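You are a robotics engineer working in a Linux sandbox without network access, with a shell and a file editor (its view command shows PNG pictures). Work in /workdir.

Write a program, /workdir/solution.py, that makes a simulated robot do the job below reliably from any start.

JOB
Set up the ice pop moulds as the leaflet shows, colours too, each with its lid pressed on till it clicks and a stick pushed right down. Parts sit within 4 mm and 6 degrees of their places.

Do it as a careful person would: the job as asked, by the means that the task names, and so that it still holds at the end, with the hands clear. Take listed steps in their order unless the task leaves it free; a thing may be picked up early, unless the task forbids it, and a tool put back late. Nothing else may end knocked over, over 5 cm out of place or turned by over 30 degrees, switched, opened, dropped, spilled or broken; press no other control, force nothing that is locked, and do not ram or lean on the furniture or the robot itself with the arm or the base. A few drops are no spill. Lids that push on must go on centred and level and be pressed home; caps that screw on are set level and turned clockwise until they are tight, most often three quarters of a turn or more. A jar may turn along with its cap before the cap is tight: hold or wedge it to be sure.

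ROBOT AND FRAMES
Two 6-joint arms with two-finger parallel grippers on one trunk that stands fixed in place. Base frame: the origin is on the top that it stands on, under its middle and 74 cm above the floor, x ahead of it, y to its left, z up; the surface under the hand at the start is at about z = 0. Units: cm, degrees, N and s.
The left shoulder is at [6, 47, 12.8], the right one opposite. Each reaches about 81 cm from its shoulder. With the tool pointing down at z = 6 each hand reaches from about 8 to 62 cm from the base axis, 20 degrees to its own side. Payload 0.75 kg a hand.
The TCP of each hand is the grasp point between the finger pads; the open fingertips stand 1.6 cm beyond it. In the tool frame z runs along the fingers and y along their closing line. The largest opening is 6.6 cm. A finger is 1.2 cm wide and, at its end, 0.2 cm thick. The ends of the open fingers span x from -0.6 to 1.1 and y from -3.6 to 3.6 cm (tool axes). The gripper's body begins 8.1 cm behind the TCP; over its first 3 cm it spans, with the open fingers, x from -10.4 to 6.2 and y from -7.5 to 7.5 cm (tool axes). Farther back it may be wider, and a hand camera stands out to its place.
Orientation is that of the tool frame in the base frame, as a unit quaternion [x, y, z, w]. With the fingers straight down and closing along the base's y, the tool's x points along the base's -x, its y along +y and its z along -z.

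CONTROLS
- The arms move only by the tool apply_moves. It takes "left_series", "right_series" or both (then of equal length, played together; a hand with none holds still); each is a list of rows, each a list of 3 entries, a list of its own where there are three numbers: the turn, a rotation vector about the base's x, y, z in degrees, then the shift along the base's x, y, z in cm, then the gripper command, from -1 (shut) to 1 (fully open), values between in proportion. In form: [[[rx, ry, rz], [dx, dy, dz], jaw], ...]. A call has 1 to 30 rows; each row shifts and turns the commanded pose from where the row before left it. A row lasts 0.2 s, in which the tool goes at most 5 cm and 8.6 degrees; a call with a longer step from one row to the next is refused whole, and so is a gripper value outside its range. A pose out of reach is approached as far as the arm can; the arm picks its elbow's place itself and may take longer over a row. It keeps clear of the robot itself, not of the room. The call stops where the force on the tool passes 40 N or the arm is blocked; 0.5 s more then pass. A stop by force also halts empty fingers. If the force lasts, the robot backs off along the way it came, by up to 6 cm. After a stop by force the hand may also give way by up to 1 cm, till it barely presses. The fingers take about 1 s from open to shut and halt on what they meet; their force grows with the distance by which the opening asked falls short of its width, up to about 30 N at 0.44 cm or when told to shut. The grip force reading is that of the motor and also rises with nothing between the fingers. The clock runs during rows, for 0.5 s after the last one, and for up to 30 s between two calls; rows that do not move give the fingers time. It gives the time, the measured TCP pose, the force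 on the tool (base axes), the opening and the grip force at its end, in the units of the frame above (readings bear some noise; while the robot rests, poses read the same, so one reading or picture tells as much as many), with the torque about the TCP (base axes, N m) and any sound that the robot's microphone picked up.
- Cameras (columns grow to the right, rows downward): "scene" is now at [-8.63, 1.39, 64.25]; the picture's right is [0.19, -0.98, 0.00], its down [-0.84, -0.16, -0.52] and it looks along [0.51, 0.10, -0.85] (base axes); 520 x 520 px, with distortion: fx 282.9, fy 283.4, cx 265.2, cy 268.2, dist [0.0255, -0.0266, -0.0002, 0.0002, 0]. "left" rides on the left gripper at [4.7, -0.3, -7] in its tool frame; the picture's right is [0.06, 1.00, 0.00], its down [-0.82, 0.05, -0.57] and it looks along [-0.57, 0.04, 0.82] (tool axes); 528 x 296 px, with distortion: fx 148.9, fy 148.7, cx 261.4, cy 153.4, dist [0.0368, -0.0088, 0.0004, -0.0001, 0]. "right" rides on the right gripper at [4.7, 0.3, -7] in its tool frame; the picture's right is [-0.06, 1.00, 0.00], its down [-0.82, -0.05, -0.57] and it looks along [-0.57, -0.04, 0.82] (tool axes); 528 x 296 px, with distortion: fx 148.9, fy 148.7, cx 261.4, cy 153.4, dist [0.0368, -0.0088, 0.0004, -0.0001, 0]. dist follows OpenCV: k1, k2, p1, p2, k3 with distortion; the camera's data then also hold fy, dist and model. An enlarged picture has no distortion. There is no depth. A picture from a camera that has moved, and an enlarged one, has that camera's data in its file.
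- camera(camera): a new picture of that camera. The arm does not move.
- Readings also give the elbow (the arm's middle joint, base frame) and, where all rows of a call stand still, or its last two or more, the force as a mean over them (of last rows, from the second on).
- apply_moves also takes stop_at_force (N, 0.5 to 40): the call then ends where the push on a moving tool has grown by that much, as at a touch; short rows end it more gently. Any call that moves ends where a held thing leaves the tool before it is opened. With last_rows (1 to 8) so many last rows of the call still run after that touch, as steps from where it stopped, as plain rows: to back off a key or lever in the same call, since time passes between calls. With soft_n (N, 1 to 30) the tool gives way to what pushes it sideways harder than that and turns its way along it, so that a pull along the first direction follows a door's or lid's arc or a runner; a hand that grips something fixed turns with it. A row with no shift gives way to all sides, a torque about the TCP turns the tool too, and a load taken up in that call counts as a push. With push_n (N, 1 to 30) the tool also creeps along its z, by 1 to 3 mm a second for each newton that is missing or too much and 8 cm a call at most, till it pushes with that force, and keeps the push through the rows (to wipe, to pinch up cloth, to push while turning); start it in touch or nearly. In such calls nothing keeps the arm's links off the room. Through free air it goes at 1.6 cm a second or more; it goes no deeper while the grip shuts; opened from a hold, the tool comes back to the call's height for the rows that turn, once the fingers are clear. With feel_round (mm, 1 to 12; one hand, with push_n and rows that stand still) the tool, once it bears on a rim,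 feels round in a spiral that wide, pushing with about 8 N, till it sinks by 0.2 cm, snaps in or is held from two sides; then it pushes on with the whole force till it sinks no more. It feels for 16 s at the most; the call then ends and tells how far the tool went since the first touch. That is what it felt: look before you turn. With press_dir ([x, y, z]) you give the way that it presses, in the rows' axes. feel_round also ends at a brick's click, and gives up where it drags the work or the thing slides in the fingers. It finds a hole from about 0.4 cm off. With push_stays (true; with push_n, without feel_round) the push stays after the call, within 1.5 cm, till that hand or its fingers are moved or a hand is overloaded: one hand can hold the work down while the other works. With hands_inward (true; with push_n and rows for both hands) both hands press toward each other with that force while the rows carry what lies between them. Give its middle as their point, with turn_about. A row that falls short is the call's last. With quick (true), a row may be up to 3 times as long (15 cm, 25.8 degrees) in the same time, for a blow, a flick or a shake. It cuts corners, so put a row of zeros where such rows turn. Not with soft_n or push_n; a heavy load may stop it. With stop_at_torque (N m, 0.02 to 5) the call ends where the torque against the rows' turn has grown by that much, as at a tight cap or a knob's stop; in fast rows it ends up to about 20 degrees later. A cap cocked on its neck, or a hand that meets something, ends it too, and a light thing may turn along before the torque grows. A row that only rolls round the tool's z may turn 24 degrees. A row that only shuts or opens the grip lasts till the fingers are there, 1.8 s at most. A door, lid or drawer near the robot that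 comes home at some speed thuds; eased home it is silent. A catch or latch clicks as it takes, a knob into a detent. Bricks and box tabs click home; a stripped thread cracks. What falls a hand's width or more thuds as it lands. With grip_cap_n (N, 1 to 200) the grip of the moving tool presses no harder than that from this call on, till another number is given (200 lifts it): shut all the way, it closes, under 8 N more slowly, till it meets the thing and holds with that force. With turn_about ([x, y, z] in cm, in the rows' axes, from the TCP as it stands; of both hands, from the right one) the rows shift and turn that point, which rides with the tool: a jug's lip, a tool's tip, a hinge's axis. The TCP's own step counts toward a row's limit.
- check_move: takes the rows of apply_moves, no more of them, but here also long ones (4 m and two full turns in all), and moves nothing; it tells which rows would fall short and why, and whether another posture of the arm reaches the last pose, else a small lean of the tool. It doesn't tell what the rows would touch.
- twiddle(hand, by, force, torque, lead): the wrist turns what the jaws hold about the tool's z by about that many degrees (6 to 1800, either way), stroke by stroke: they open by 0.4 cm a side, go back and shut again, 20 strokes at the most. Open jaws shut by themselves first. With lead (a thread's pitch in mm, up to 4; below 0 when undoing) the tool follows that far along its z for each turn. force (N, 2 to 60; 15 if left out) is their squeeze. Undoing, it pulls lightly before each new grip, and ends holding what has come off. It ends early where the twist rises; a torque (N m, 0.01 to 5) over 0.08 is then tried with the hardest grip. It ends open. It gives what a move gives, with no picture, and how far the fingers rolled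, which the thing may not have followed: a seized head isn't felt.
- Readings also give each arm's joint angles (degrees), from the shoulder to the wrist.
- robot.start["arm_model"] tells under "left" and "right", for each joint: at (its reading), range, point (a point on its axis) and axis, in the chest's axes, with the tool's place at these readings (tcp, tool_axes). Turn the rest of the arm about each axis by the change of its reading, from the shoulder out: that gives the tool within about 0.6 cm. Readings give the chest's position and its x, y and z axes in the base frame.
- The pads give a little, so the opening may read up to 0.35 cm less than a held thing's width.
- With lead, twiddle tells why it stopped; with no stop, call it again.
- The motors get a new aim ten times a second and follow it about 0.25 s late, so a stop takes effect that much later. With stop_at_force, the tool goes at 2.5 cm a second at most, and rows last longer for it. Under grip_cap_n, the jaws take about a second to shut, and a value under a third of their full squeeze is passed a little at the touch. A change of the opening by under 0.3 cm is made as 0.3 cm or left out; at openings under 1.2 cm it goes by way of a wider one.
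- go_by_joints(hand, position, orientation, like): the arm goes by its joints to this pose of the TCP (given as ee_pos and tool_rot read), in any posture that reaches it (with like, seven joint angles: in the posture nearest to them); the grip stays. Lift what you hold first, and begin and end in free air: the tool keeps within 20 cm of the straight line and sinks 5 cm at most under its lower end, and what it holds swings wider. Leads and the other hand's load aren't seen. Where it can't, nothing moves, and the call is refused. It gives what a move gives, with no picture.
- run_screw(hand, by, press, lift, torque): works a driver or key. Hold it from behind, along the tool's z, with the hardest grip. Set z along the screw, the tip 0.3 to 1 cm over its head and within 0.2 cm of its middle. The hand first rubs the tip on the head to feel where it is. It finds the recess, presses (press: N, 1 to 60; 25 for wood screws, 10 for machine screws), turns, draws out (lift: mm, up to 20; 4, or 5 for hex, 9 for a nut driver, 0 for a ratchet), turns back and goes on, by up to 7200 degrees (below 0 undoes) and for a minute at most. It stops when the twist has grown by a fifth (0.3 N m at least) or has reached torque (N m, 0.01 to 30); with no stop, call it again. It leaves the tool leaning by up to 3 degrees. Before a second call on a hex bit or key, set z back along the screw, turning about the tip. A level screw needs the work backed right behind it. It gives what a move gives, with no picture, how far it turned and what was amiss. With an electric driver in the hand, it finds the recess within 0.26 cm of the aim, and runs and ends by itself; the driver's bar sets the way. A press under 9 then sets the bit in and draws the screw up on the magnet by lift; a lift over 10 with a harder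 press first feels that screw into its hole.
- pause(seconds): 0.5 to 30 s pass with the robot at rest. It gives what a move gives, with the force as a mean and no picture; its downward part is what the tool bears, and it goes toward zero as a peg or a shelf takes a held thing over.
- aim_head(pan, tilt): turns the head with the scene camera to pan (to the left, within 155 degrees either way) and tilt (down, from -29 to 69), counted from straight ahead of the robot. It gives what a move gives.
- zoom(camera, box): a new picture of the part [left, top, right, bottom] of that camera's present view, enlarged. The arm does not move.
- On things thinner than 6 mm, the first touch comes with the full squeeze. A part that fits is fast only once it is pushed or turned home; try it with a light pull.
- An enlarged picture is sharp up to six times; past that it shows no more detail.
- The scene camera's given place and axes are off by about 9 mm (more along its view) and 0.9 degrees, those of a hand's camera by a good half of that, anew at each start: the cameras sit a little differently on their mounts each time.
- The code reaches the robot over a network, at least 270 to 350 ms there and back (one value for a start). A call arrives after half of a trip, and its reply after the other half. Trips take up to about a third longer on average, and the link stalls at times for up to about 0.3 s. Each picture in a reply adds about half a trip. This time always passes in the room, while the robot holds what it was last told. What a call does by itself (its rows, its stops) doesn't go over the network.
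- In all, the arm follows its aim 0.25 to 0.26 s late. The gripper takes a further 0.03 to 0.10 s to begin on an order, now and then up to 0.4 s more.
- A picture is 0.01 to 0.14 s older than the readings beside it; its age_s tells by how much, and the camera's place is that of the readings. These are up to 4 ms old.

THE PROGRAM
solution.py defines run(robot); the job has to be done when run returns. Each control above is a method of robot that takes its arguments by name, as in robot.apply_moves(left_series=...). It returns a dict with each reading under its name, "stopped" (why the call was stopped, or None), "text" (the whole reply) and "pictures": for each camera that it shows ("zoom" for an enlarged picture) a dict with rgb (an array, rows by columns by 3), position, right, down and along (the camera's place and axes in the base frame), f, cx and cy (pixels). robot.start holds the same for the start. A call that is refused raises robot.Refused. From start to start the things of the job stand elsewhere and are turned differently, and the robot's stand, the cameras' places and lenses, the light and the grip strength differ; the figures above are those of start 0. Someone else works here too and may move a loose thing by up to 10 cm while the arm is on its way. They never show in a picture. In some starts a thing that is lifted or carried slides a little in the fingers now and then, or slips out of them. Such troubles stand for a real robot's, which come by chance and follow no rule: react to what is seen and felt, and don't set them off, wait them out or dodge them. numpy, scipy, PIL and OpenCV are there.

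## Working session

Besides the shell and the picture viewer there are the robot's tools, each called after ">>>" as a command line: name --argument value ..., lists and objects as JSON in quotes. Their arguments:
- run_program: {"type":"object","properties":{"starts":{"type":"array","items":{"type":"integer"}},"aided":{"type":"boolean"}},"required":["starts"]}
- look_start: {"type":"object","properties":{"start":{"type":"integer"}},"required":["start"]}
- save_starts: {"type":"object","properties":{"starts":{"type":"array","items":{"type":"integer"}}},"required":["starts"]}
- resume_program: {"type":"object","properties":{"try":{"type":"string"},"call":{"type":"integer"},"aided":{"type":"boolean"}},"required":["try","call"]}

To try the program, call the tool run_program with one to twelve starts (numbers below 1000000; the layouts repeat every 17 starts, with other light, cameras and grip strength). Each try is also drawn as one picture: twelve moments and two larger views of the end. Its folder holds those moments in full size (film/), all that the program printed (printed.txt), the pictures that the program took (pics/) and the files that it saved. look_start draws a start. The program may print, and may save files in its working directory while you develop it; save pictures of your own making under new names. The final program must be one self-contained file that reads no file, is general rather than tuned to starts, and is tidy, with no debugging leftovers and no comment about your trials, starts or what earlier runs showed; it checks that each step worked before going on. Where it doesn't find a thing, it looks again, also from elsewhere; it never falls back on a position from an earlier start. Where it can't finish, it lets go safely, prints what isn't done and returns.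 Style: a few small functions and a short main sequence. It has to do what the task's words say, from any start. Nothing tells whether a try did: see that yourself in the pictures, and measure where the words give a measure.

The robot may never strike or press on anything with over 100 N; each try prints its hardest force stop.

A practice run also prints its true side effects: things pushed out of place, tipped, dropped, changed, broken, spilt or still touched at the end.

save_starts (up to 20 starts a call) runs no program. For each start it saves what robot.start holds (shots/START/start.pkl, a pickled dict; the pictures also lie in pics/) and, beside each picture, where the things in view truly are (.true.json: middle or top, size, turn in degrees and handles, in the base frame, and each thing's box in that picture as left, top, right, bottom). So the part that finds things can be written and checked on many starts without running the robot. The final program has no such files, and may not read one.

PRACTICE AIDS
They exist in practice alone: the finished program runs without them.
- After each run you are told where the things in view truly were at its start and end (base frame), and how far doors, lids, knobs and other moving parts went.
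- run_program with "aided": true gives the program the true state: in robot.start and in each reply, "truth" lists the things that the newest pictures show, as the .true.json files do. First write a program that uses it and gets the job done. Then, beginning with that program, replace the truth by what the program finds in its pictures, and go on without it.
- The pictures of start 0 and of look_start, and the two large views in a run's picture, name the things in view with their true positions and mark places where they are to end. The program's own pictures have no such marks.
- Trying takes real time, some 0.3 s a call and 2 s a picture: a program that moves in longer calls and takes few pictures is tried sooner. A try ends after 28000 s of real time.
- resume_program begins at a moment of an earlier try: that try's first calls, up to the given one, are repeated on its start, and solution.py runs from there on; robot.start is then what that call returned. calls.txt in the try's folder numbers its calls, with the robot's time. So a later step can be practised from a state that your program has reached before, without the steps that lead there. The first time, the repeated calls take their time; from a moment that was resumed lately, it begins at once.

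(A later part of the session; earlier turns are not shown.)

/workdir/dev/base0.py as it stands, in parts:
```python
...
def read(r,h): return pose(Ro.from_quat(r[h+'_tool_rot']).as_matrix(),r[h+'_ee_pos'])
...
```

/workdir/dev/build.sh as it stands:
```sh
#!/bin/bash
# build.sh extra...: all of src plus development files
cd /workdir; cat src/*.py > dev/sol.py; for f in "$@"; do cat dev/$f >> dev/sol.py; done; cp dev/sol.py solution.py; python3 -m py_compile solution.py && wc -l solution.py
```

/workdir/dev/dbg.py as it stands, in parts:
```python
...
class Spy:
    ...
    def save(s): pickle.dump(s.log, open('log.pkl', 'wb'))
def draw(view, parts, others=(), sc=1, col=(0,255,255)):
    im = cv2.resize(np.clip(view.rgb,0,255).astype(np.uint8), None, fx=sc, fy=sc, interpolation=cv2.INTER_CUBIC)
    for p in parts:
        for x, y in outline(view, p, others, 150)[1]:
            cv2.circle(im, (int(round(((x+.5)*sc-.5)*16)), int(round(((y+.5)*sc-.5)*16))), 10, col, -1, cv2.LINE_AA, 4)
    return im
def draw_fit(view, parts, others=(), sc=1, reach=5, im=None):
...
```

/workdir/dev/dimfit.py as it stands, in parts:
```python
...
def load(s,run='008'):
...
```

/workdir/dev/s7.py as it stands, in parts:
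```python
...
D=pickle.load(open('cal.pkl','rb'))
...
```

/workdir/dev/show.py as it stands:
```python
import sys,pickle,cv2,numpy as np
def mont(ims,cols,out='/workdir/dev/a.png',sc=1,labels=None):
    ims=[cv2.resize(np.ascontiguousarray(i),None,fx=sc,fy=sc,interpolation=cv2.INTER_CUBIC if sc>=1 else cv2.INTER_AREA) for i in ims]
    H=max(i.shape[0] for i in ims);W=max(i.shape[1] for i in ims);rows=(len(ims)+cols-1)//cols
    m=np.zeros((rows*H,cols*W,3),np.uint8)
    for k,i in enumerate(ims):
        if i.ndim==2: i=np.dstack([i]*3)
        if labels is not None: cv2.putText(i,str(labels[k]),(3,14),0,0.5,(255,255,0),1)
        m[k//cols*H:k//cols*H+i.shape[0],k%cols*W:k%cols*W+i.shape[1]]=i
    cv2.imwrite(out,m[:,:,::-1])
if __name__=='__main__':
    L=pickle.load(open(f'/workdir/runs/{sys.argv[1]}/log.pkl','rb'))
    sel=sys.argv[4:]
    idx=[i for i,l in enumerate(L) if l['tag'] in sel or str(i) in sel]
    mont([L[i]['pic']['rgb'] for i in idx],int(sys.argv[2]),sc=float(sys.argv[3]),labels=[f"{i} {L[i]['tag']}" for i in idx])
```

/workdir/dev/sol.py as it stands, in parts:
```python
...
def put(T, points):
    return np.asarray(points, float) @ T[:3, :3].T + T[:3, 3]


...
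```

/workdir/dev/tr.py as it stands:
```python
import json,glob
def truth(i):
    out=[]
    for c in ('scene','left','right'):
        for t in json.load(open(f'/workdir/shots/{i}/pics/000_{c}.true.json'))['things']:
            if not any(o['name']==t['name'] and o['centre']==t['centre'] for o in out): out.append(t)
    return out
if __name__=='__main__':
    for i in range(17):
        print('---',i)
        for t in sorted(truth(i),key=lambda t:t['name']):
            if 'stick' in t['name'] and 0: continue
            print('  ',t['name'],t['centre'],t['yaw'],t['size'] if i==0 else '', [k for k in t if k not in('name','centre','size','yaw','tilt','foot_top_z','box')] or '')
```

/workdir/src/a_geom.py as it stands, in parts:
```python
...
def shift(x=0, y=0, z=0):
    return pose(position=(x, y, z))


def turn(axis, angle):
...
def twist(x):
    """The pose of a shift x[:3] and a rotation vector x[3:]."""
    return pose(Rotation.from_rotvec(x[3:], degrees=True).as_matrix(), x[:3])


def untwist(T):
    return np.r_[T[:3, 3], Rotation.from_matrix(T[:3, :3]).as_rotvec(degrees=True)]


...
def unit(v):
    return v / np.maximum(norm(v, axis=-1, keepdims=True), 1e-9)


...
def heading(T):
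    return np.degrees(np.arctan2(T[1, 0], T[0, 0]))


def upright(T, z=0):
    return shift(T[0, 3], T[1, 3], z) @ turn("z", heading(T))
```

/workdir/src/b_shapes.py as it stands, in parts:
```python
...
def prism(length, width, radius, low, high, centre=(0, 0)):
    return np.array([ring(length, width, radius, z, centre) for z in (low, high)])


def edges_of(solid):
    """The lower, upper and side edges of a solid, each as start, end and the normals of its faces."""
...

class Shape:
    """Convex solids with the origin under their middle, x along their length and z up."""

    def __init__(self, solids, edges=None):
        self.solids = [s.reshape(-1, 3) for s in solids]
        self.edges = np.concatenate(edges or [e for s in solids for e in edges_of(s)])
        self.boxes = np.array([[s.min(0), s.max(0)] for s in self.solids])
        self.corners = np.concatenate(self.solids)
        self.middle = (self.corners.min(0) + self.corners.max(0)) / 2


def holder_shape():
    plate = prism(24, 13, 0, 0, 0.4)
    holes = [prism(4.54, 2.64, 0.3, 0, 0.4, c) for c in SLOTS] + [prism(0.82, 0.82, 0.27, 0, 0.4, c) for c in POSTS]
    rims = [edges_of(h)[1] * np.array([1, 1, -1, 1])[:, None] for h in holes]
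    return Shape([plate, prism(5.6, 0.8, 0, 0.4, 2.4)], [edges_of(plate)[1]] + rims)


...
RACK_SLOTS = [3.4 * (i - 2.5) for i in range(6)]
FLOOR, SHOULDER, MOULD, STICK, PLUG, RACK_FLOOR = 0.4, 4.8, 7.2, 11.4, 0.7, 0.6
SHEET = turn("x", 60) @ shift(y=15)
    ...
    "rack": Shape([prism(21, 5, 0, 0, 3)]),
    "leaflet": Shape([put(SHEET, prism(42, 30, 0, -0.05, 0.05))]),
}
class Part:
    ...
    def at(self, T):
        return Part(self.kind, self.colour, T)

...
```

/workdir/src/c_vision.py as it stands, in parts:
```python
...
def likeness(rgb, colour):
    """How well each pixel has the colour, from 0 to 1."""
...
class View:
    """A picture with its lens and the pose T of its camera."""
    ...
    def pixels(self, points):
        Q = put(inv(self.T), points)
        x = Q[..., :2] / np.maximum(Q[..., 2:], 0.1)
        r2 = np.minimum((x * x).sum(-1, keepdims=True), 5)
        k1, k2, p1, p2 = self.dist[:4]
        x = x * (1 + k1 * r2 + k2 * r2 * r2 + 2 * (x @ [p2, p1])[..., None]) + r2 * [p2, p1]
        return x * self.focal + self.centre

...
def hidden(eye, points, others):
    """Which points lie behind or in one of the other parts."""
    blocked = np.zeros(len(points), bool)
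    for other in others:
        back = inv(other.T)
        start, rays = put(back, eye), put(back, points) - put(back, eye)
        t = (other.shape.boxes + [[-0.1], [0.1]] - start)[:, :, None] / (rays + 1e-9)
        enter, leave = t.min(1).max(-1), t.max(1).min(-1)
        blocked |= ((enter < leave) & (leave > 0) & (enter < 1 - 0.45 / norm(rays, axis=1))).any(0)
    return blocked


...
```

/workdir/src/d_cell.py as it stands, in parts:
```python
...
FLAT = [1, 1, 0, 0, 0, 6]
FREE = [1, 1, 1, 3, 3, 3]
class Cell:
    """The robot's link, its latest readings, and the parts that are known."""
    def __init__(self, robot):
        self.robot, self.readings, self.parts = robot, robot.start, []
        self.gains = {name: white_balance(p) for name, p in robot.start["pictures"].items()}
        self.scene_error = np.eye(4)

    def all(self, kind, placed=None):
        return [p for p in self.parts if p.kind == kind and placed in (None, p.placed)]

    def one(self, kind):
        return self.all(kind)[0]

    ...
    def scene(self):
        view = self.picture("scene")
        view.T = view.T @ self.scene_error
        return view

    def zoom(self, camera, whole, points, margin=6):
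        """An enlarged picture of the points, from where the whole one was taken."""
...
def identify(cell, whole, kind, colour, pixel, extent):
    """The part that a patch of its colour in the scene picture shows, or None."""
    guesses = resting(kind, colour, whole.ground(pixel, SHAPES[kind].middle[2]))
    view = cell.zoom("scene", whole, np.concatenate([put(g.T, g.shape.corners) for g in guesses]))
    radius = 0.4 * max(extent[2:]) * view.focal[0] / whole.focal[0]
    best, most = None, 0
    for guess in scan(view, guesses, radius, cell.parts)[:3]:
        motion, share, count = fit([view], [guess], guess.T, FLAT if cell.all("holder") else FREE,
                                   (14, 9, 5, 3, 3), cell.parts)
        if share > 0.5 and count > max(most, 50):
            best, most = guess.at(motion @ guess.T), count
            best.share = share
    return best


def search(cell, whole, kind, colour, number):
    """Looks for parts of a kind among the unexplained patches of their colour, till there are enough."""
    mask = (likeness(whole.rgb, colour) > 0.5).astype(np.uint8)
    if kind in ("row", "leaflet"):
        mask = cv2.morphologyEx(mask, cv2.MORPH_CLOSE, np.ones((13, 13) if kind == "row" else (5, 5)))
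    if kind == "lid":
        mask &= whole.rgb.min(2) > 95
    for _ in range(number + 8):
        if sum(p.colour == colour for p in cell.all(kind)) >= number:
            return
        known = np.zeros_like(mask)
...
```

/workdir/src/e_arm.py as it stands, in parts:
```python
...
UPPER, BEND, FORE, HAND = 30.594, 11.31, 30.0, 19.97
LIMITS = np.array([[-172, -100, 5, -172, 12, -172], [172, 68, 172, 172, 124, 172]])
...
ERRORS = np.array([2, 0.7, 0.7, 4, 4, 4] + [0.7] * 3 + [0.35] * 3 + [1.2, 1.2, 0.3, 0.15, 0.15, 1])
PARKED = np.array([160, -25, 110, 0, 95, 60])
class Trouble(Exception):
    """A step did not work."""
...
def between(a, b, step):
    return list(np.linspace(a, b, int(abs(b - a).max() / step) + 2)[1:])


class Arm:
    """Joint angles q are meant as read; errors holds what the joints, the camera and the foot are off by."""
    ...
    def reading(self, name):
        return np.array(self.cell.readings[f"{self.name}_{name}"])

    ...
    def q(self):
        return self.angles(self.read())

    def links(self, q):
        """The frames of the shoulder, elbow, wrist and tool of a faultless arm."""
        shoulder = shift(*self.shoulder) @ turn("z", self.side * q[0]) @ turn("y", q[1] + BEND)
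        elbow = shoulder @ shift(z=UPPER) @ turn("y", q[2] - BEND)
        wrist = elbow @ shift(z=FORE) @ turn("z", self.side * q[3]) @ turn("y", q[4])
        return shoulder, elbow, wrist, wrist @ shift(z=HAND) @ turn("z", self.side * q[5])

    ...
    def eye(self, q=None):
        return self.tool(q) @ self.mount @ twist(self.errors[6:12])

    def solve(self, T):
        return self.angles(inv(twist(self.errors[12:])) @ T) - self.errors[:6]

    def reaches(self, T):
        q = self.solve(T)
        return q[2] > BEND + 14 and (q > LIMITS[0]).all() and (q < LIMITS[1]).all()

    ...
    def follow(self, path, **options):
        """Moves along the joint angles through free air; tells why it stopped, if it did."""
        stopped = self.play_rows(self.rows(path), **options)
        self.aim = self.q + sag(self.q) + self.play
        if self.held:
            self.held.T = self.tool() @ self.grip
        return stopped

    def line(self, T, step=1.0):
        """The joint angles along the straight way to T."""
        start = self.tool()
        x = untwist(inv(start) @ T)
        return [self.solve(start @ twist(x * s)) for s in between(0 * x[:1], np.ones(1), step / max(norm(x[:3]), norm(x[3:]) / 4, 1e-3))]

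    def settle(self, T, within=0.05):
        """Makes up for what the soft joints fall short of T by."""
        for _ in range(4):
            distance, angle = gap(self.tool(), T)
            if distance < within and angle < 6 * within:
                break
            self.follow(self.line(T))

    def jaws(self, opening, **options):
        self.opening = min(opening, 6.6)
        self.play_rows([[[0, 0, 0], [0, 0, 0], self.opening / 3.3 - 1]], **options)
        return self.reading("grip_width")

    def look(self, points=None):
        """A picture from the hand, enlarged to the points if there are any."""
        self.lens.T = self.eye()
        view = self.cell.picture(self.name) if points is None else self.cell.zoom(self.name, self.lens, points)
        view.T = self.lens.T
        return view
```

View /workdir/dev/a.png

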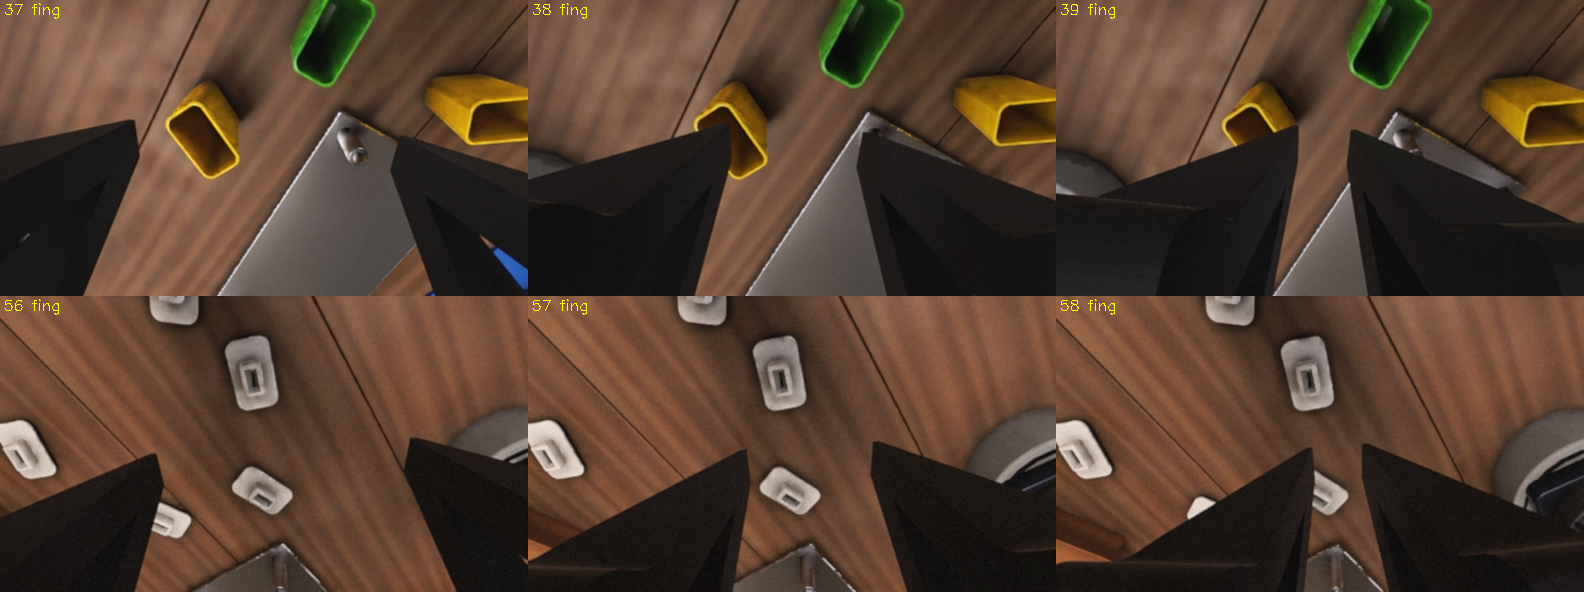

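```bash
cd /workdir; dev/build.sh dbg.py; cd dev; cat >> s7.py <<'E'
    if mode=='off': MOUNT=globals().setdefault('MOUNT',{}); MOUNT[s]=x
obs=[]
for s in (0,6,13,15):
    L=pickle.load(open(f'/workdir/runs/008_start{s}/log.pkl','rb'))
    for l in L:
        if l['tag']!='fing': continue
        h=l['cam']; k=h=='right'; v=View(l['pic'],np.ones(3,np.float32)); v.T=twist(MOUNT[s][12+16*k:18+16*k])@D[s,h][0]['M']
        m=(likeness(cv2.GaussianBlur(v.rgb,(0,0),1),'black')>.5).astype(np.uint8); m=cv2.morphologyEx(m,cv2.MORPH_OPEN,np.ones((3,3)))
        n,lab=cv2.connectedComponents(m); w=l['state'][h+'_grip_width']
        for sg in (-1,1):
            u0=v.pixels(np.array([.5,sg*w/2,1.6])); ys,xs=np.nonzero(m); near=(abs(xs-u0[0])<28)&(abs(ys-u0[1])<45)&(sg*(xs-v.pixels(np.array([.5,0,1.6]))[0])>0)
            if near.sum()<50: continue
            i=np.argmin(np.where(near,ys+sg*xs*.3,1e9)); u=np.array([xs[i],ys[i]-.5])
            ray=v.T[:3,:3]@np.r_[(u-v.centre)/v.focal,1]; p=v.T[:3,3]+ray*(1.6-v.T[2,3])/ray[2]
            obs.append((s,h,w,sg,p[0],p[1]-sg*w/2))
import itertools
for key,g in itertools.groupby(obs,lambda o:o[:2]):
    g=list(g); print(key,' | '.join(f'{o[2]:.1f} x{o[4]:.2f} y{o[5]:.2f}' for o in g))
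E
python3 s7.py | tail -8
```

```text
614 solution.py
(0, 'left') 6.6 x0.85 y-0.12 | 6.6 x1.29 y-0.89 | 3.3 x1.68 y0.66 | 3.3 x1.45 y0.05 | 1.3 x1.64 y-0.33 | 1.3 x0.82 y0.05
(0, 'right') 6.6 x0.62 y0.05 | 6.6 x0.69 y0.19 | 3.3 x0.67 y0.07 | 3.3 x0.70 y0.17 | 1.3 x0.67 y0.06 | 1.3 x0.70 y0.20
(6, 'left') 6.6 x0.46 y-0.15 | 6.6 x0.50 y0.06 | 3.3 x0.48 y-0.15 | 3.3 x0.54 y-0.65 | 1.3 x0.48 y-0.14 | 1.3 x0.45 y0.03
(6, 'right') 6.6 x0.61 y0.05 | 6.6 x0.70 y0.30 | 3.3 x0.62 y0.10 | 3.3 x0.70 y0.28 | 1.3 x0.64 y0.12 | 1.3 x0.68 y0.24
(13, 'left') 6.6 x0.99 y-0.17 | 6.6 x0.90 y-0.21 | 3.3 x0.98 y-0.22 | 3.3 x0.92 y-0.16 | 1.3 x0.96 y-0.24 | 1.3 x0.94 y-0.17
(13, 'right') 6.6 x0.65 y0.07 | 6.6 x0.72 y0.13 | 3.3 x0.66 y0.08 | 3.3 x0.70 y0.18 | 1.3 x0.66 y0.05 | 1.3 x0.68 y0.17
(15, 'left') 6.6 x0.77 y-0.01 | 6.6 x0.73 y-0.11 | 3.3 x0.74 y-0.03 | 3.3 x0.74 y-0.04 | 1.3 x0.78 y-0.08 | 1.3 x0.73 y0.01
(15, 'right') 6.6 x0.74 y-0.02 | 6.6 x0.76 y-0.08 | 3.3 x0.72 y-0.05 | 3.3 x0.75 y-0.03 | 1.3 x0.73 y-0.07 | 1.3 x0.75 y-0.01
```

```bash
cd /workdir/dev; python3 - <<'E'
import pickle,cv2,numpy as np
from show import mont
for r in ('003_start0','004_start0','005_start0','007_start0','002_start1'):
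    try:
        L=pickle.load(open(f'/workdir/runs/{r}/log.pkl','rb')); print(r,[(i,l['tag'],l['cam']) for i,l in enumerate(L)])
    except Exception as e: print(r,e)
E
python3 - <<'E'
import cv2,glob
f=sorted(glob.glob('/workdir/runs/008_start0/film/*'))
print(cv2.imread(f[0]).shape, cv2.imread('/workdir/runs/008_start0/film.png').shape)
E
```

```text
003_start0 [Errno 2] No such file or directory: '/workdir/runs/003_start0/log.pkl'
004_start0 [Errno 2] No such file or directory: '/workdir/runs/004_start0/log.pkl'
005_start0 [Errno 2] No such file or directory: '/workdir/runs/005_start0/log.pkl'
007_start0 [(0, 'all', 'scene'), (1, 'scene6', 'scene'), (2, 'scene6', 'scene'), (3, 'scene6', 'scene'), (4, 'scene6', 'scene'), (5, 'scene6', 'scene'), (6, 'scene6', 'scene'), (7, 'scene6', 'scene'), (8, 'scene6', 'scene'), (9, 'scene6', 'scene'), (10, 'scene6', 'scene'), (11, 'holder', 'scene'), (12, 'stand', 'scene'), (13, 'L', 'left'), (14, 'Lz', 'left'), (15, 'Lz', 'left'), (16, 'Lz', 'left'), (17, 'grip', 'scene'), (18, 'L', 'left'), (19, 'Lz', 'left'), (20, 'Lz', 'left'), (21, 'Lz', 'left'), (22, 'grip', 'scene'), (23, 'L', 'left'), (24, 'Lz', 'left'), (25, 'Lz', 'left'), (26, 'Lz', 'left'), (27, 'grip', 'scene'), (28, 'L', 'left'), (29, 'Lz', 'left'), (30, 'Lz', 'left'), (31, 'Lz', 'left'), (32, 'grip', 'scene'), (33, 'L', 'left'), (34, 'Lz', 'left'), (35, 'Lz', 'left'), (36, 'Lz', 'left'), (37, 'grip', 'scene'), (38, 'R', 'right'), (39, 'lid', 'right'), (40, 'grip', 'scene'), (41, 'R', 'right'), (42, 'lid', 'right'), (43, 'grip', 'scene'), (44, 'R', 'right'), (45, 'lid', 'right'), (46, 'grip', 'scene'), (47, 'R', 'right'), (48, 'lid', 'right'), (49, 'grip', 'scene'), (50, 'R', 'right'), (51, 'stick', 'right'), (52, 'R', 'right'), (53, 'stick', 'right')]
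002_start1 [Errno 2] No such file or directory: '/workdir/runs/002_start1/log.pkl'
(400, 640, 3) (1000, 1280, 3)
```

View /workdir/runs/008_start0/film.png

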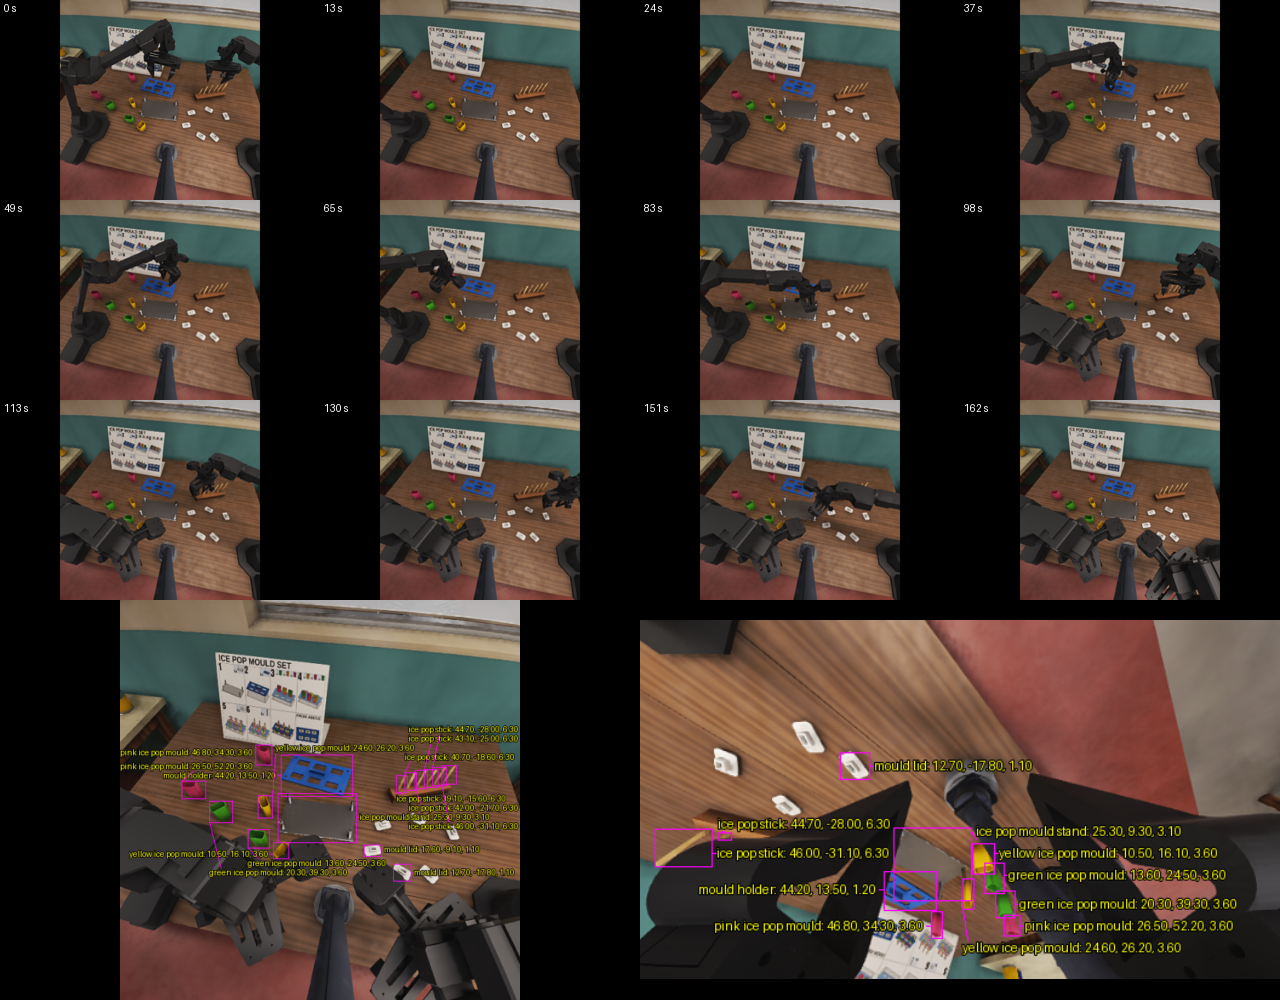

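```bash
cd /workdir/dev; cat > s10.py <<'E'
from dimfit import *
from base0 import read
L=pickle.load(open('/workdir/runs/007_start0/log.pkl','rb'))
BOX=[((-2,-7.5,-11.1),(2,7.5,-8.1)),((-10.4,-3,-11.1),(0,3,-8.1)),((2.5,-2.2,-10),(6.5,2.2,-6.5)),((-3,-3.5,-20),(3,3.5,-11))]
ims=[]
for i in (17,22,27,32,37,40,43,46,49):
    l=L[i]; v=View(l['pic'],np.ones(3,np.float32)); h='left' if i<38 else 'right'; T=read(l['state'],h)
    im=cv2.resize(np.clip((v.rgb/255)**.6*255,0,255).astype(np.uint8),None,fx=1.2,fy=1.2)
    if h=='right':
      for lo,hi in BOX:
        C=np.array(list(itertools.product(*zip(lo,hi)))); u=(v.pixels(put(T@shift(0,0,0),C))*1.2).astype(int)
        for a in range(8):
            for b in (1,2,4):
                if not a&b: cv2.line(im,tuple(map(int,u[a])),tuple(map(int,u[a|b])),(0,255,255),1)
    ims.append(im)
mont(ims,3)
E
python3 s10.py
```

```text
(no output)
```

View /workdir/dev/a.png

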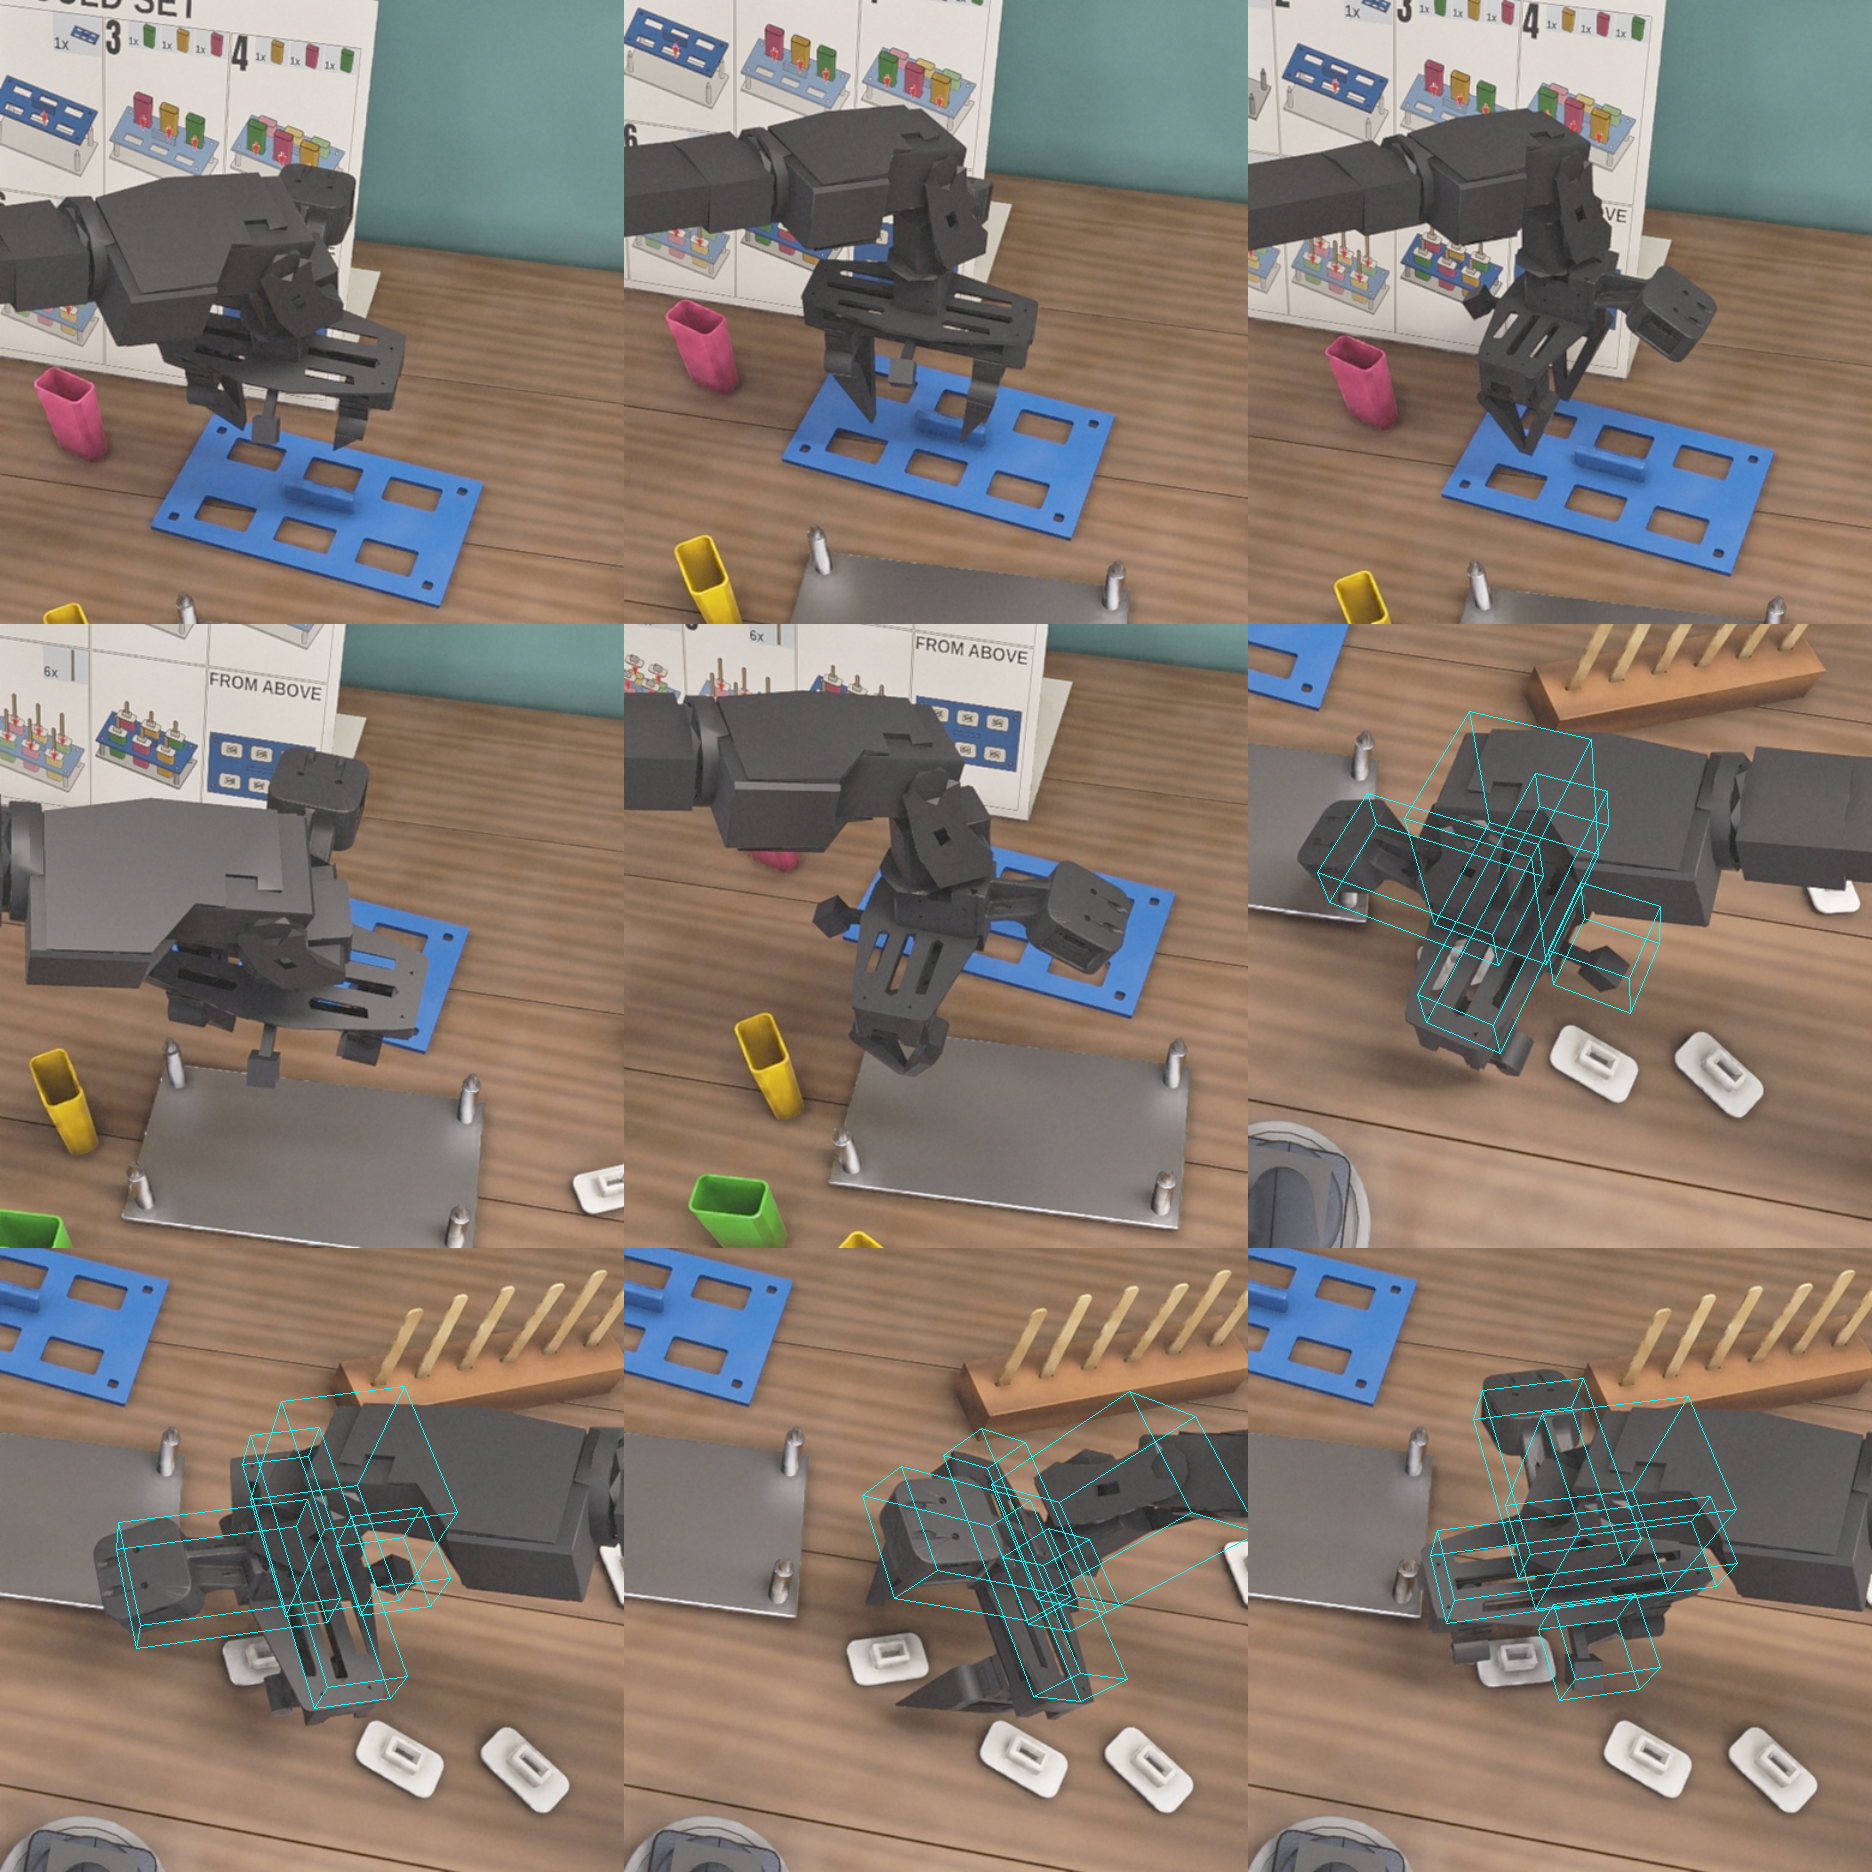

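```bash
cd /workdir; python3 - <<'E'
s=open('src/b_shapes.py').read()
a=s.index('class Shape'); b=s.index('def holder_shape')
s=s[:a]+'''class Shape:
    """Convex solids with the origin under their middle, x along their length and z up."""

    def __init__(self, solids, edges=None, frame=np.eye(4)):
        self.frame, self.boxes = frame, np.array([[s.min((0, 1)), s.max((0, 1))] for s in solids])
        self.solids = [put(frame, s.reshape(-1, 3)) for s in solids]
        self.edges = np.concatenate(edges or [e for s in solids for e in edges_of(put(frame, s))])
        self.corners = np.concatenate(self.solids)
        self.middle = (self.corners.min(0) + self.corners.max(0)) / 2


'''+s[b:]
s=s.replace('Shape([put(SHEET, prism(42, 30, 0, -0.05, 0.05))]),','''Shape([prism(42, 30, 0, -0.05, 0.05)], frame=SHEET),
    "pole": Shape([prism(4.5, 4.5, 0, 0, 70), prism(9, 9, 0, -1, 3)], frame=turn("y", -10)),
    "foot": Shape([prism(19, 19, 0, 0, 2.5), prism(13, 13, 0, 0, 15)]),''')
open('src/b_shapes.py','w').write(s)
s=open('src/c_vision.py').read()
s=s.replace("back = inv(other.T)\n","back = inv(other.T @ other.shape.frame)\n")
open('src/c_vision.py','w').write(s)
s=open('src/d_cell.py').read()
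s=s.replace('''        self.scene_error = np.eye(4)
''','''        self.scene_error = np.eye(4)
        self.arms = [Arm(self, "left"), Arm(self, "right")]
        self.fixtures = [Part("pole", "black", np.eye(4))]
        self.fixtures += [Part("foot", "black", shift(*arm.shoulder[:2])) for arm in self.arms]
''')
s=s.replace('''        motion, share, count = fit([view], [guess], guess.T, FLAT if cell.all("holder") else FREE,
                                   (14, 9, 5, 3, 3), cell.parts)
        if share > 0.5 and count > max(most, 50):
            best, most = guess.at(motion @ guess.T), count
            best.share = share
''','''        found = fit([view], [guess], guess.T, FLAT if cell.all("holder") else FREE,
                    (14, 9, 9) if kind == "row" else (14, 9, 5, 3, 3), cell.parts)
        if found.share > 0.5 and found.count > max(most, 50):
            best, most = guess.at(found.motion @ guess.T), found.count
''')
s=s.replace('mask = (likeness(whole.rgb, colour) > 0.5)','mask = (likeness(cv2.GaussianBlur(whole.rgb, (3, 3), 0.6), colour) > 0.5)')
open('src/d_cell.py','w').write(s)
s=open('src/e_arm.py').read()
s=s.replace('''        x = untwist(inv(start) @ T)
        return [self.solve(start @ twist(x * s)) for s in between(0 * x[:1], np.ones(1), step / max(norm(x[:3]), norm(x[3:]) / 4, 1e-3))]
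''','''        x = untwist(inv(start) @ T)
        n = int(max(norm(x[:3]), norm(x[3:]) / 4) / step) + 1
        return [self.solve(start @ twist(x * (i + 1) / n)) for i in range(n)]
''')
open('src/e_arm.py','w').write(s)
E
cat > src/f_travel.py <<'E'


# ---------------------------------------------------------------- room to move

def balls(arm, q, opening):
    """Centres and radii of balls that fill the hand and the forearm; the fingers come first."""
    y = opening / 2
    rods = [[(0.45 * i, j * (y + 0.25), 1.35, 0.25), (1.2 * i, j * (y + 1.9), -6, 1.9)] for i in (-1, 1) for j in (-1, 1)]
    rods += [[(0, -5.2, -10, 2.9), (0, 5.2, -10, 2.9)], [(0, 0, -11, 3), (-7.3, 0, -11, 3.7)],
             [(2, 0, -9.5, 1.5), (*arm.mount[:3, 3] + [0.3, 0, -0.4], 1.7)], [(0, 0, -12, 3.2), (0, 0, -HAND, 4.5)]]
    _, elbow, wrist, tool = arm.links(q + arm.errors[:6])
    rods.append([(0, 0, -HAND, 5), (*put(inv(tool), elbow[:3, 3]), 4)])
    spheres = np.concatenate([np.linspace(*rod, 7) for rod in rods])
    return put(arm.tool(q), spheres[:, :3]), spheres[:, 3]


def distances(points, obstacles):
    """How far each point is from the nearest obstacle or the table."""
    nearest = points[:, 2]
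    for part in obstacles:
        local, boxes = put(inv(part.T @ part.shape.frame), points), part.shape.boxes[:, :, None]
        beyond = np.maximum(boxes[:, 0] - local, local - boxes[:, 1])
        nearest = np.minimum(nearest, (norm(np.maximum(beyond, 0), axis=2) + np.minimum(beyond.max(2), 0)).min(0))
    return nearest


def clearance(cell, arm, path, ignore=(), opening=None, finger_bonus=0.0):
    """The least room round the arm along the path."""
    centres, radii = np.concatenate([np.c_[balls(arm, q, opening or arm.opening)] for q in path]).T[:3].T, balls(arm, path[0], 1)[1]
    obstacles = [p for p in cell.parts + cell.fixtures if p not in ignore and p is not arm.held]
    room = distances(centres, obstacles).reshape(len(path), -1) - radii
    room[:, :28] += finger_bonus
    return room.min(1)


def load_clearance(cell, arm, path):
    """The least room round the held part along the path."""
    if not arm.held:
        return np.full(len(path), np.inf)
    low, high = arm.held.shape.corners.min(0), arm.held.shape.corners.max(0)
    grid = np.stack(np.meshgrid(*[np.linspace(a, b, int((b - a) / 3) + 2) for a, b in zip(low, high)]), -1)
    points = np.concatenate([put(arm.tool(q) @ arm.grip, grid.reshape(-1, 3)) for q in path])
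    obstacles = [p for p in cell.parts + cell.fixtures if p is not arm.held]
    return distances(points, obstacles).reshape(len(path), -1).min(1)


def raised(arm, q, height, out):
    """The posture in which the hand and its load are over the height, and no farther out than given."""
    T = arm.tool(q)
    low = min(T[2, 3] - 2, put(T @ arm.grip, arm.held.shape.corners)[:, 2].min() if arm.held else np.inf)
    radial = (T[:3, 3] - arm.shoulder)[:2]
    inward = -unit(radial) * max(norm(radial) - out, 0)
    return np.clip(arm.solve(shift(*inward, max(height - low, 0)) @ T), *LIMITS)


def travel(cell, arm, goal):
    """Takes the arm to the joint angles by the lowest and shortest way that is clear, with the other arm parked."""
    for other in cell.arms:
        if other is not arm and abs(goal - PARKED).max() > 1:
            park(cell, other)
    start, options = arm.q, []
    for height, out in itertools.product((0, 11, 16, 22, 30), (90, 44, 32)):
        stops = [start, raised(arm, start, height, 90), raised(arm, start, height, out),
                 raised(arm, goal, height, out), raised(arm, goal, height, 90), goal]
        path = [q for a, b in zip(stops, stops[1:]) if abs(a - b).max() > 0.01 for q in between(a, b, 3)] or [goal]
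        room = np.minimum(clearance(cell, arm, path), load_clearance(cell, arm, path))
        places = np.array([arm.tool(q)[:3, 3] for q in path])
        needed = np.minimum(room[0] + 0.3 * norm(places - places[0], axis=1), room[-1] + 0.3 * norm(places - places[-1], axis=1))
        options.append(((room - np.minimum(needed - 0.2, 3)).min(), room.min(), path))
        if options[-1][0] >= 0:
            break
    _, least, path = max(options, key=lambda option: option[0])
    if least < -0.3:
        raise Trouble("no clear way for the arm")
    stopped = arm.follow(path[:-1][::2] + [goal])
    if stopped:
        raise Trouble(f"the arm was stopped: {stopped}")


def park(cell, arm):
    if abs(arm.q - PARKED).max() > 6:
        travel(cell, arm, PARKED)


def pointing(position, yaw, lean=0):
    """A tool pose: fingers down, leaning toward the yaw, with the camera on the near and lower side."""
    return shift(*position) @ turn("z", yaw) @ turn("y", 180 - lean)


# ---------------------------------------------------------------- first look and calibration

COLOURS = ("pink", "green", "yellow")


def clear_view(cell):
    """Swings both arms out of the picture, drawn in and high over what is not known yet."""
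    for arm in cell.arms:
        folded = np.r_[arm.q[0], PARKED[1:]]
        if arm.follow(between(arm.q, folded, 5) + between(folded, PARKED, 6)):
            raise Trouble("an arm was stopped on its way back")


def survey(cell):
    whole = cell.scene()
    search(cell, whole, "holder", "blue", 1)
    holder = cell.one("holder")
    level = upright(holder.T) @ inv(holder.T)
    cell.scene_error = inv(whole.T) @ level @ whole.T
    whole.T, holder.T = level @ whole.T, upright(holder.T)
    for kind, colour, number in [("leaflet", "white", 1), ("stand", "steel", 1), *[("mould", c, 2) for c in COLOURS],
                                 ("row", "wood", 1), ("lid", "white", 6)]:
        search(cell, whole, kind, colour, number)
    row = cell.one("row")
    cell.parts.remove(row)
    cell.parts += [Part("rack", "brown", row.T)] + [Part("stick", "wood", row.T @ shift(x, 0, RACK_FLOOR)) for x in RACK_SLOTS]
    return whole


def locate_eye(cell, arm, view, spread):
    """The hand camera's pose and its weight, from the parts that it sees; None where they do not fit."""
    marks = [p for p in cell.parts if p.kind in ("holder", "mould", "lid")]
    guesses = np.random.default_rng(0).normal(size=(25 if spread else 4, 6)) * [0, 0, 0, 4, 4, 3] * (spread or 0.5)
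    expected = view.T
    for guess in [np.zeros(6), *guesses]:
        view.T = expected @ twist(guess)
        found = fit([view], marks, view.T, [1.5, 1.5, 1.5, 4, 4, 4], (20, 12, 7, 4, 3), cell.parts)
        if found.share > 0.7 and found.count > 120:
            view.T = inv(found.motion) @ view.T
            return view.T, inv(np.linalg.cholesky(found.spread + np.diag([0.05] * 3 + [0.1] * 3) ** 2))


def calibrate(cell, arm):
    """Finds the arm's errors by looking at the parts from several postures."""
    sightings = []

    def misfits(errors):
        arm.errors = errors
        return np.concatenate([errors / ERRORS] + [weight @ untwist(inv(T) @ arm.eye(q)) for q, T, weight in sightings])

    for out, waist, yaw, lean in [(40, 55, 0, 0), (40, 55, 60, 0), (44, 50, 0, 30), (44, 50, -55, 20), (40, 45, -70, -15),
                                  (28, 35, 0, -15), (28, 50, 70, 15), (34, 65, 20, 25), (44, 65, -30, 0)]:
        place = put(shift(*arm.shoulder[:2]) @ turn("z", arm.side * waist), [out, 0, 19])
        goal = arm.solve(pointing(place, arm.side * (waist + yaw), lean))
        if clearance(cell, arm, [goal]).min() < 4:
            continue
        travel(cell, arm, goal)
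        seen = locate_eye(cell, arm, arm.look(), not sightings)
        if seen:
            sightings.append((arm.q, *seen))
            arm.errors = least_squares(misfits, arm.errors, loss="soft_l1").x
    print(arm.name, len(sightings), arm.errors, misfits(arm.errors)[18:].std())
    if len(sightings) < 5:
        raise Trouble(f"the {arm.name} hand's camera does not make out the parts")
E
cat >> dev/dbg.py <<'E'
_fit=fit; DBG=dict(on=False,n=0,tag='',robot=None)
def fit(views,parts,pivot,sigma,reaches,others=(),**kw):
    r=_fit(views,parts,pivot,sigma,reaches,others,**kw)
    if DBG['on']:
        moved=[p.at(r.motion@p.T) for p in parts]; oth=[o for o in others if o not in parts]+moved
        x=untwist(inv(pivot)@r.motion@pivot)
        for v in views:
            DBG['n']+=1
            im=draw_fit(v,moved,oth,1); cv2.putText(im,f"{DBG['n']} c{DBG['robot'].n} {parts[0].kind} {r.share:.2f} {r.count}",(3,14),0,.5,(255,255,0),1)
            cv2.imwrite(f"f{DBG['n']:03d}.jpg",im[:,:,::-1],[1,88])
        print(f"   fit#{DBG['n']} c{DBG['robot'].n} {parts[0].kind}x{len(parts)} share {r.share:.2f} n {r.count} moved",x)
    return r
def start_debug(robot):
    robot=Spy(robot); DBG['robot']=robot; return robot
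def tell_truth(robot,kind,near=None):
    ts=[t for t in getattr(robot,'truth',[]) if kind in t['name']]
    if near is not None: ts=sorted(ts,key=lambda t:norm(np.array(t['centre'])-near))[:1]
    for t in ts: print('   TRUTH',t['name'],t['centre'],t['yaw'],t.get('tilt'))
E
cat > dev/e4.py <<'E'
def status(arm,tag=''):
    r=arm.cell.readings; print(f"  {tag} c{DBG['robot'].n} tcp",arm.tool()[:3,3],'F',arm.reading('force'),'w',arm.reading('grip_width'),r['stopped'] or '',r.get('sound') or '')
def run(robot):
    robot=start_debug(robot); cell=Cell(robot); t0=time.process_time()
    try:
        clear_view(cell); robot.tag='survey'; whole=survey(cell)
        for p in cell.parts: print(p,p.T[:3,3],round(heading(p.T),1))
        cv2.imwrite('survey.png',draw(whole,cell.parts,cell.parts,2)[:,:,::-1])
        robot.tag='cal'
        for arm in cell.arms[::-1]: calibrate(cell,arm)
        print('cpu',time.process_time()-t0,'calls',robot.n)
        DBG['on']=True; robot.tag='holder'
        holder,stand=cell.one('holder'),cell.one('stand'); best=[]
        for arm,yaw,lean,flip in itertools.product(cell.arms,(0,180),(0,15,25,35,45,55),(0,180)):
            G=pointing((0.5*np.sin(np.radians(lean))*(1-yaw/90),0,.7+.7*np.sin(np.radians(lean))),yaw,lean)@shift(z=-1.6)
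            goal=stand.T@turn('z',flip)@shift(z=SHOULDER)
            if arm.reaches(shift(z=3)@holder.T@G) and arm.reaches(shift(z=3)@goal@G):
                qa,qb=arm.solve(holder.T@G),arm.solve(goal@G)
                best.append((abs(lean-15)+.05*abs(qa-qb).max()+.05*abs(qb[5]),arm,G,flip,lean))
        _,arm,G,flip,lean=min(best,key=lambda b:b[0]); print(arm.name,lean,flip)
        arm.opening=3.5
        goal=stand.T@turn('z',flip)@shift(z=SHOULDER)
        travel(cell,arm,arm.solve(shift(z=7)@goal@G)); v=arm.look(); f=fit([v],[stand],stand.T,[1,1,.2,.3,.3,3],(12,7,4,3),cell.parts)
        travel(cell,arm,arm.solve(shift(z=5)@holder.T@G))
        for i in range(2):
            v=arm.look(); f=fit([v],[holder],holder.T,[1,1,.2,.5,.5,3],(12,7,4,3),cell.parts); holder.T=f.motion@holder.T
            T=shift(z=2.5*(1-i))@holder.T@G
            for k in range(4): arm.follow(arm.line(T)); print('   err',untwist(inv(T)@arm.tool()))
        print(arm.jaws(0)); status(arm,'gripped')
        arm.held,arm.grip=holder,inv(arm.tool())@holder.T
        def regard():
            v=arm.look(); f=fit([v],[holder],arm.tool(),[.3,.2,.3,2,4,2],(12,7,4,3),cell.parts); holder.T=f.motion@holder.T; arm.grip=inv(arm.tool())@holder.T
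            print('  holder',untwist(holder.T)); tell_truth(robot,'holder'); return v
        regard()
        arm.follow(arm.line(shift(z=3)@arm.tool())); status(arm,'lifted'); regard()
        travel(cell,arm,arm.solve(shift(z=2.2)@goal@inv(arm.grip)))
        for i in range(2):
            v=regard(); f=fit([v],[stand],stand.T,[1,1,.2,.3,.3,3],(12,7,4,3),cell.parts)
            sv=cell.zoom('scene',whole,put(stand.T,[[14,8,0],[-14,8,8],[14,-8,8],[-14,-8,0],[14,8,8],[-14,8,0],[14,-8,0],[-14,-8,8]]))
            a=fit([sv],[stand],stand.T,[1,1,.2,.3,.3,3],(12,7,4,3),cell.parts); b=fit([sv],[holder],holder.T,[1,1,.2,2,2,3],(12,7,4,3),cell.parts)
            print('  scene rel',untwist(inv(a.motion@goal)@b.motion@holder.T),'hand rel',untwist(inv(f.motion@goal)@holder.T)); tell_truth(robot,'stand')
            T=shift(z=1.6)@goal@inv(arm.grip); arm.settle(T); print('   err',untwist(inv(T)@arm.tool()))
        for z in (1.0,.5,0,-.3):
            T=shift(z=z)@goal@inv(arm.grip); arm.follow(arm.line(T,.3)); print('   err',z,untwist(inv(T)@arm.tool())); status(arm)
        regard()
        arm.follow(arm.line(shift(y=3 if stand.T[1,3]<0 else -2)@arm.tool(),.3)); status(arm,'drag')
        arm.follow(arm.line(shift(x=5)@arm.tool(),.3)); status(arm,'drag')
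        arm.follow(arm.line(shift(x=2)@arm.tool(),.3)); status(arm,'drag')
        print(cell.readings['text'])
        arm.jaws(3); arm.held=None; arm.follow(arm.line(shift(z=6)@arm.tool())); park(cell,arm)
        cell.scene(); tell_truth(robot,'stand'); tell_truth(robot,'holder')
    finally: robot.save()
E
dev/build.sh dbg.py e4.py
```

```text
842 solution.py
```

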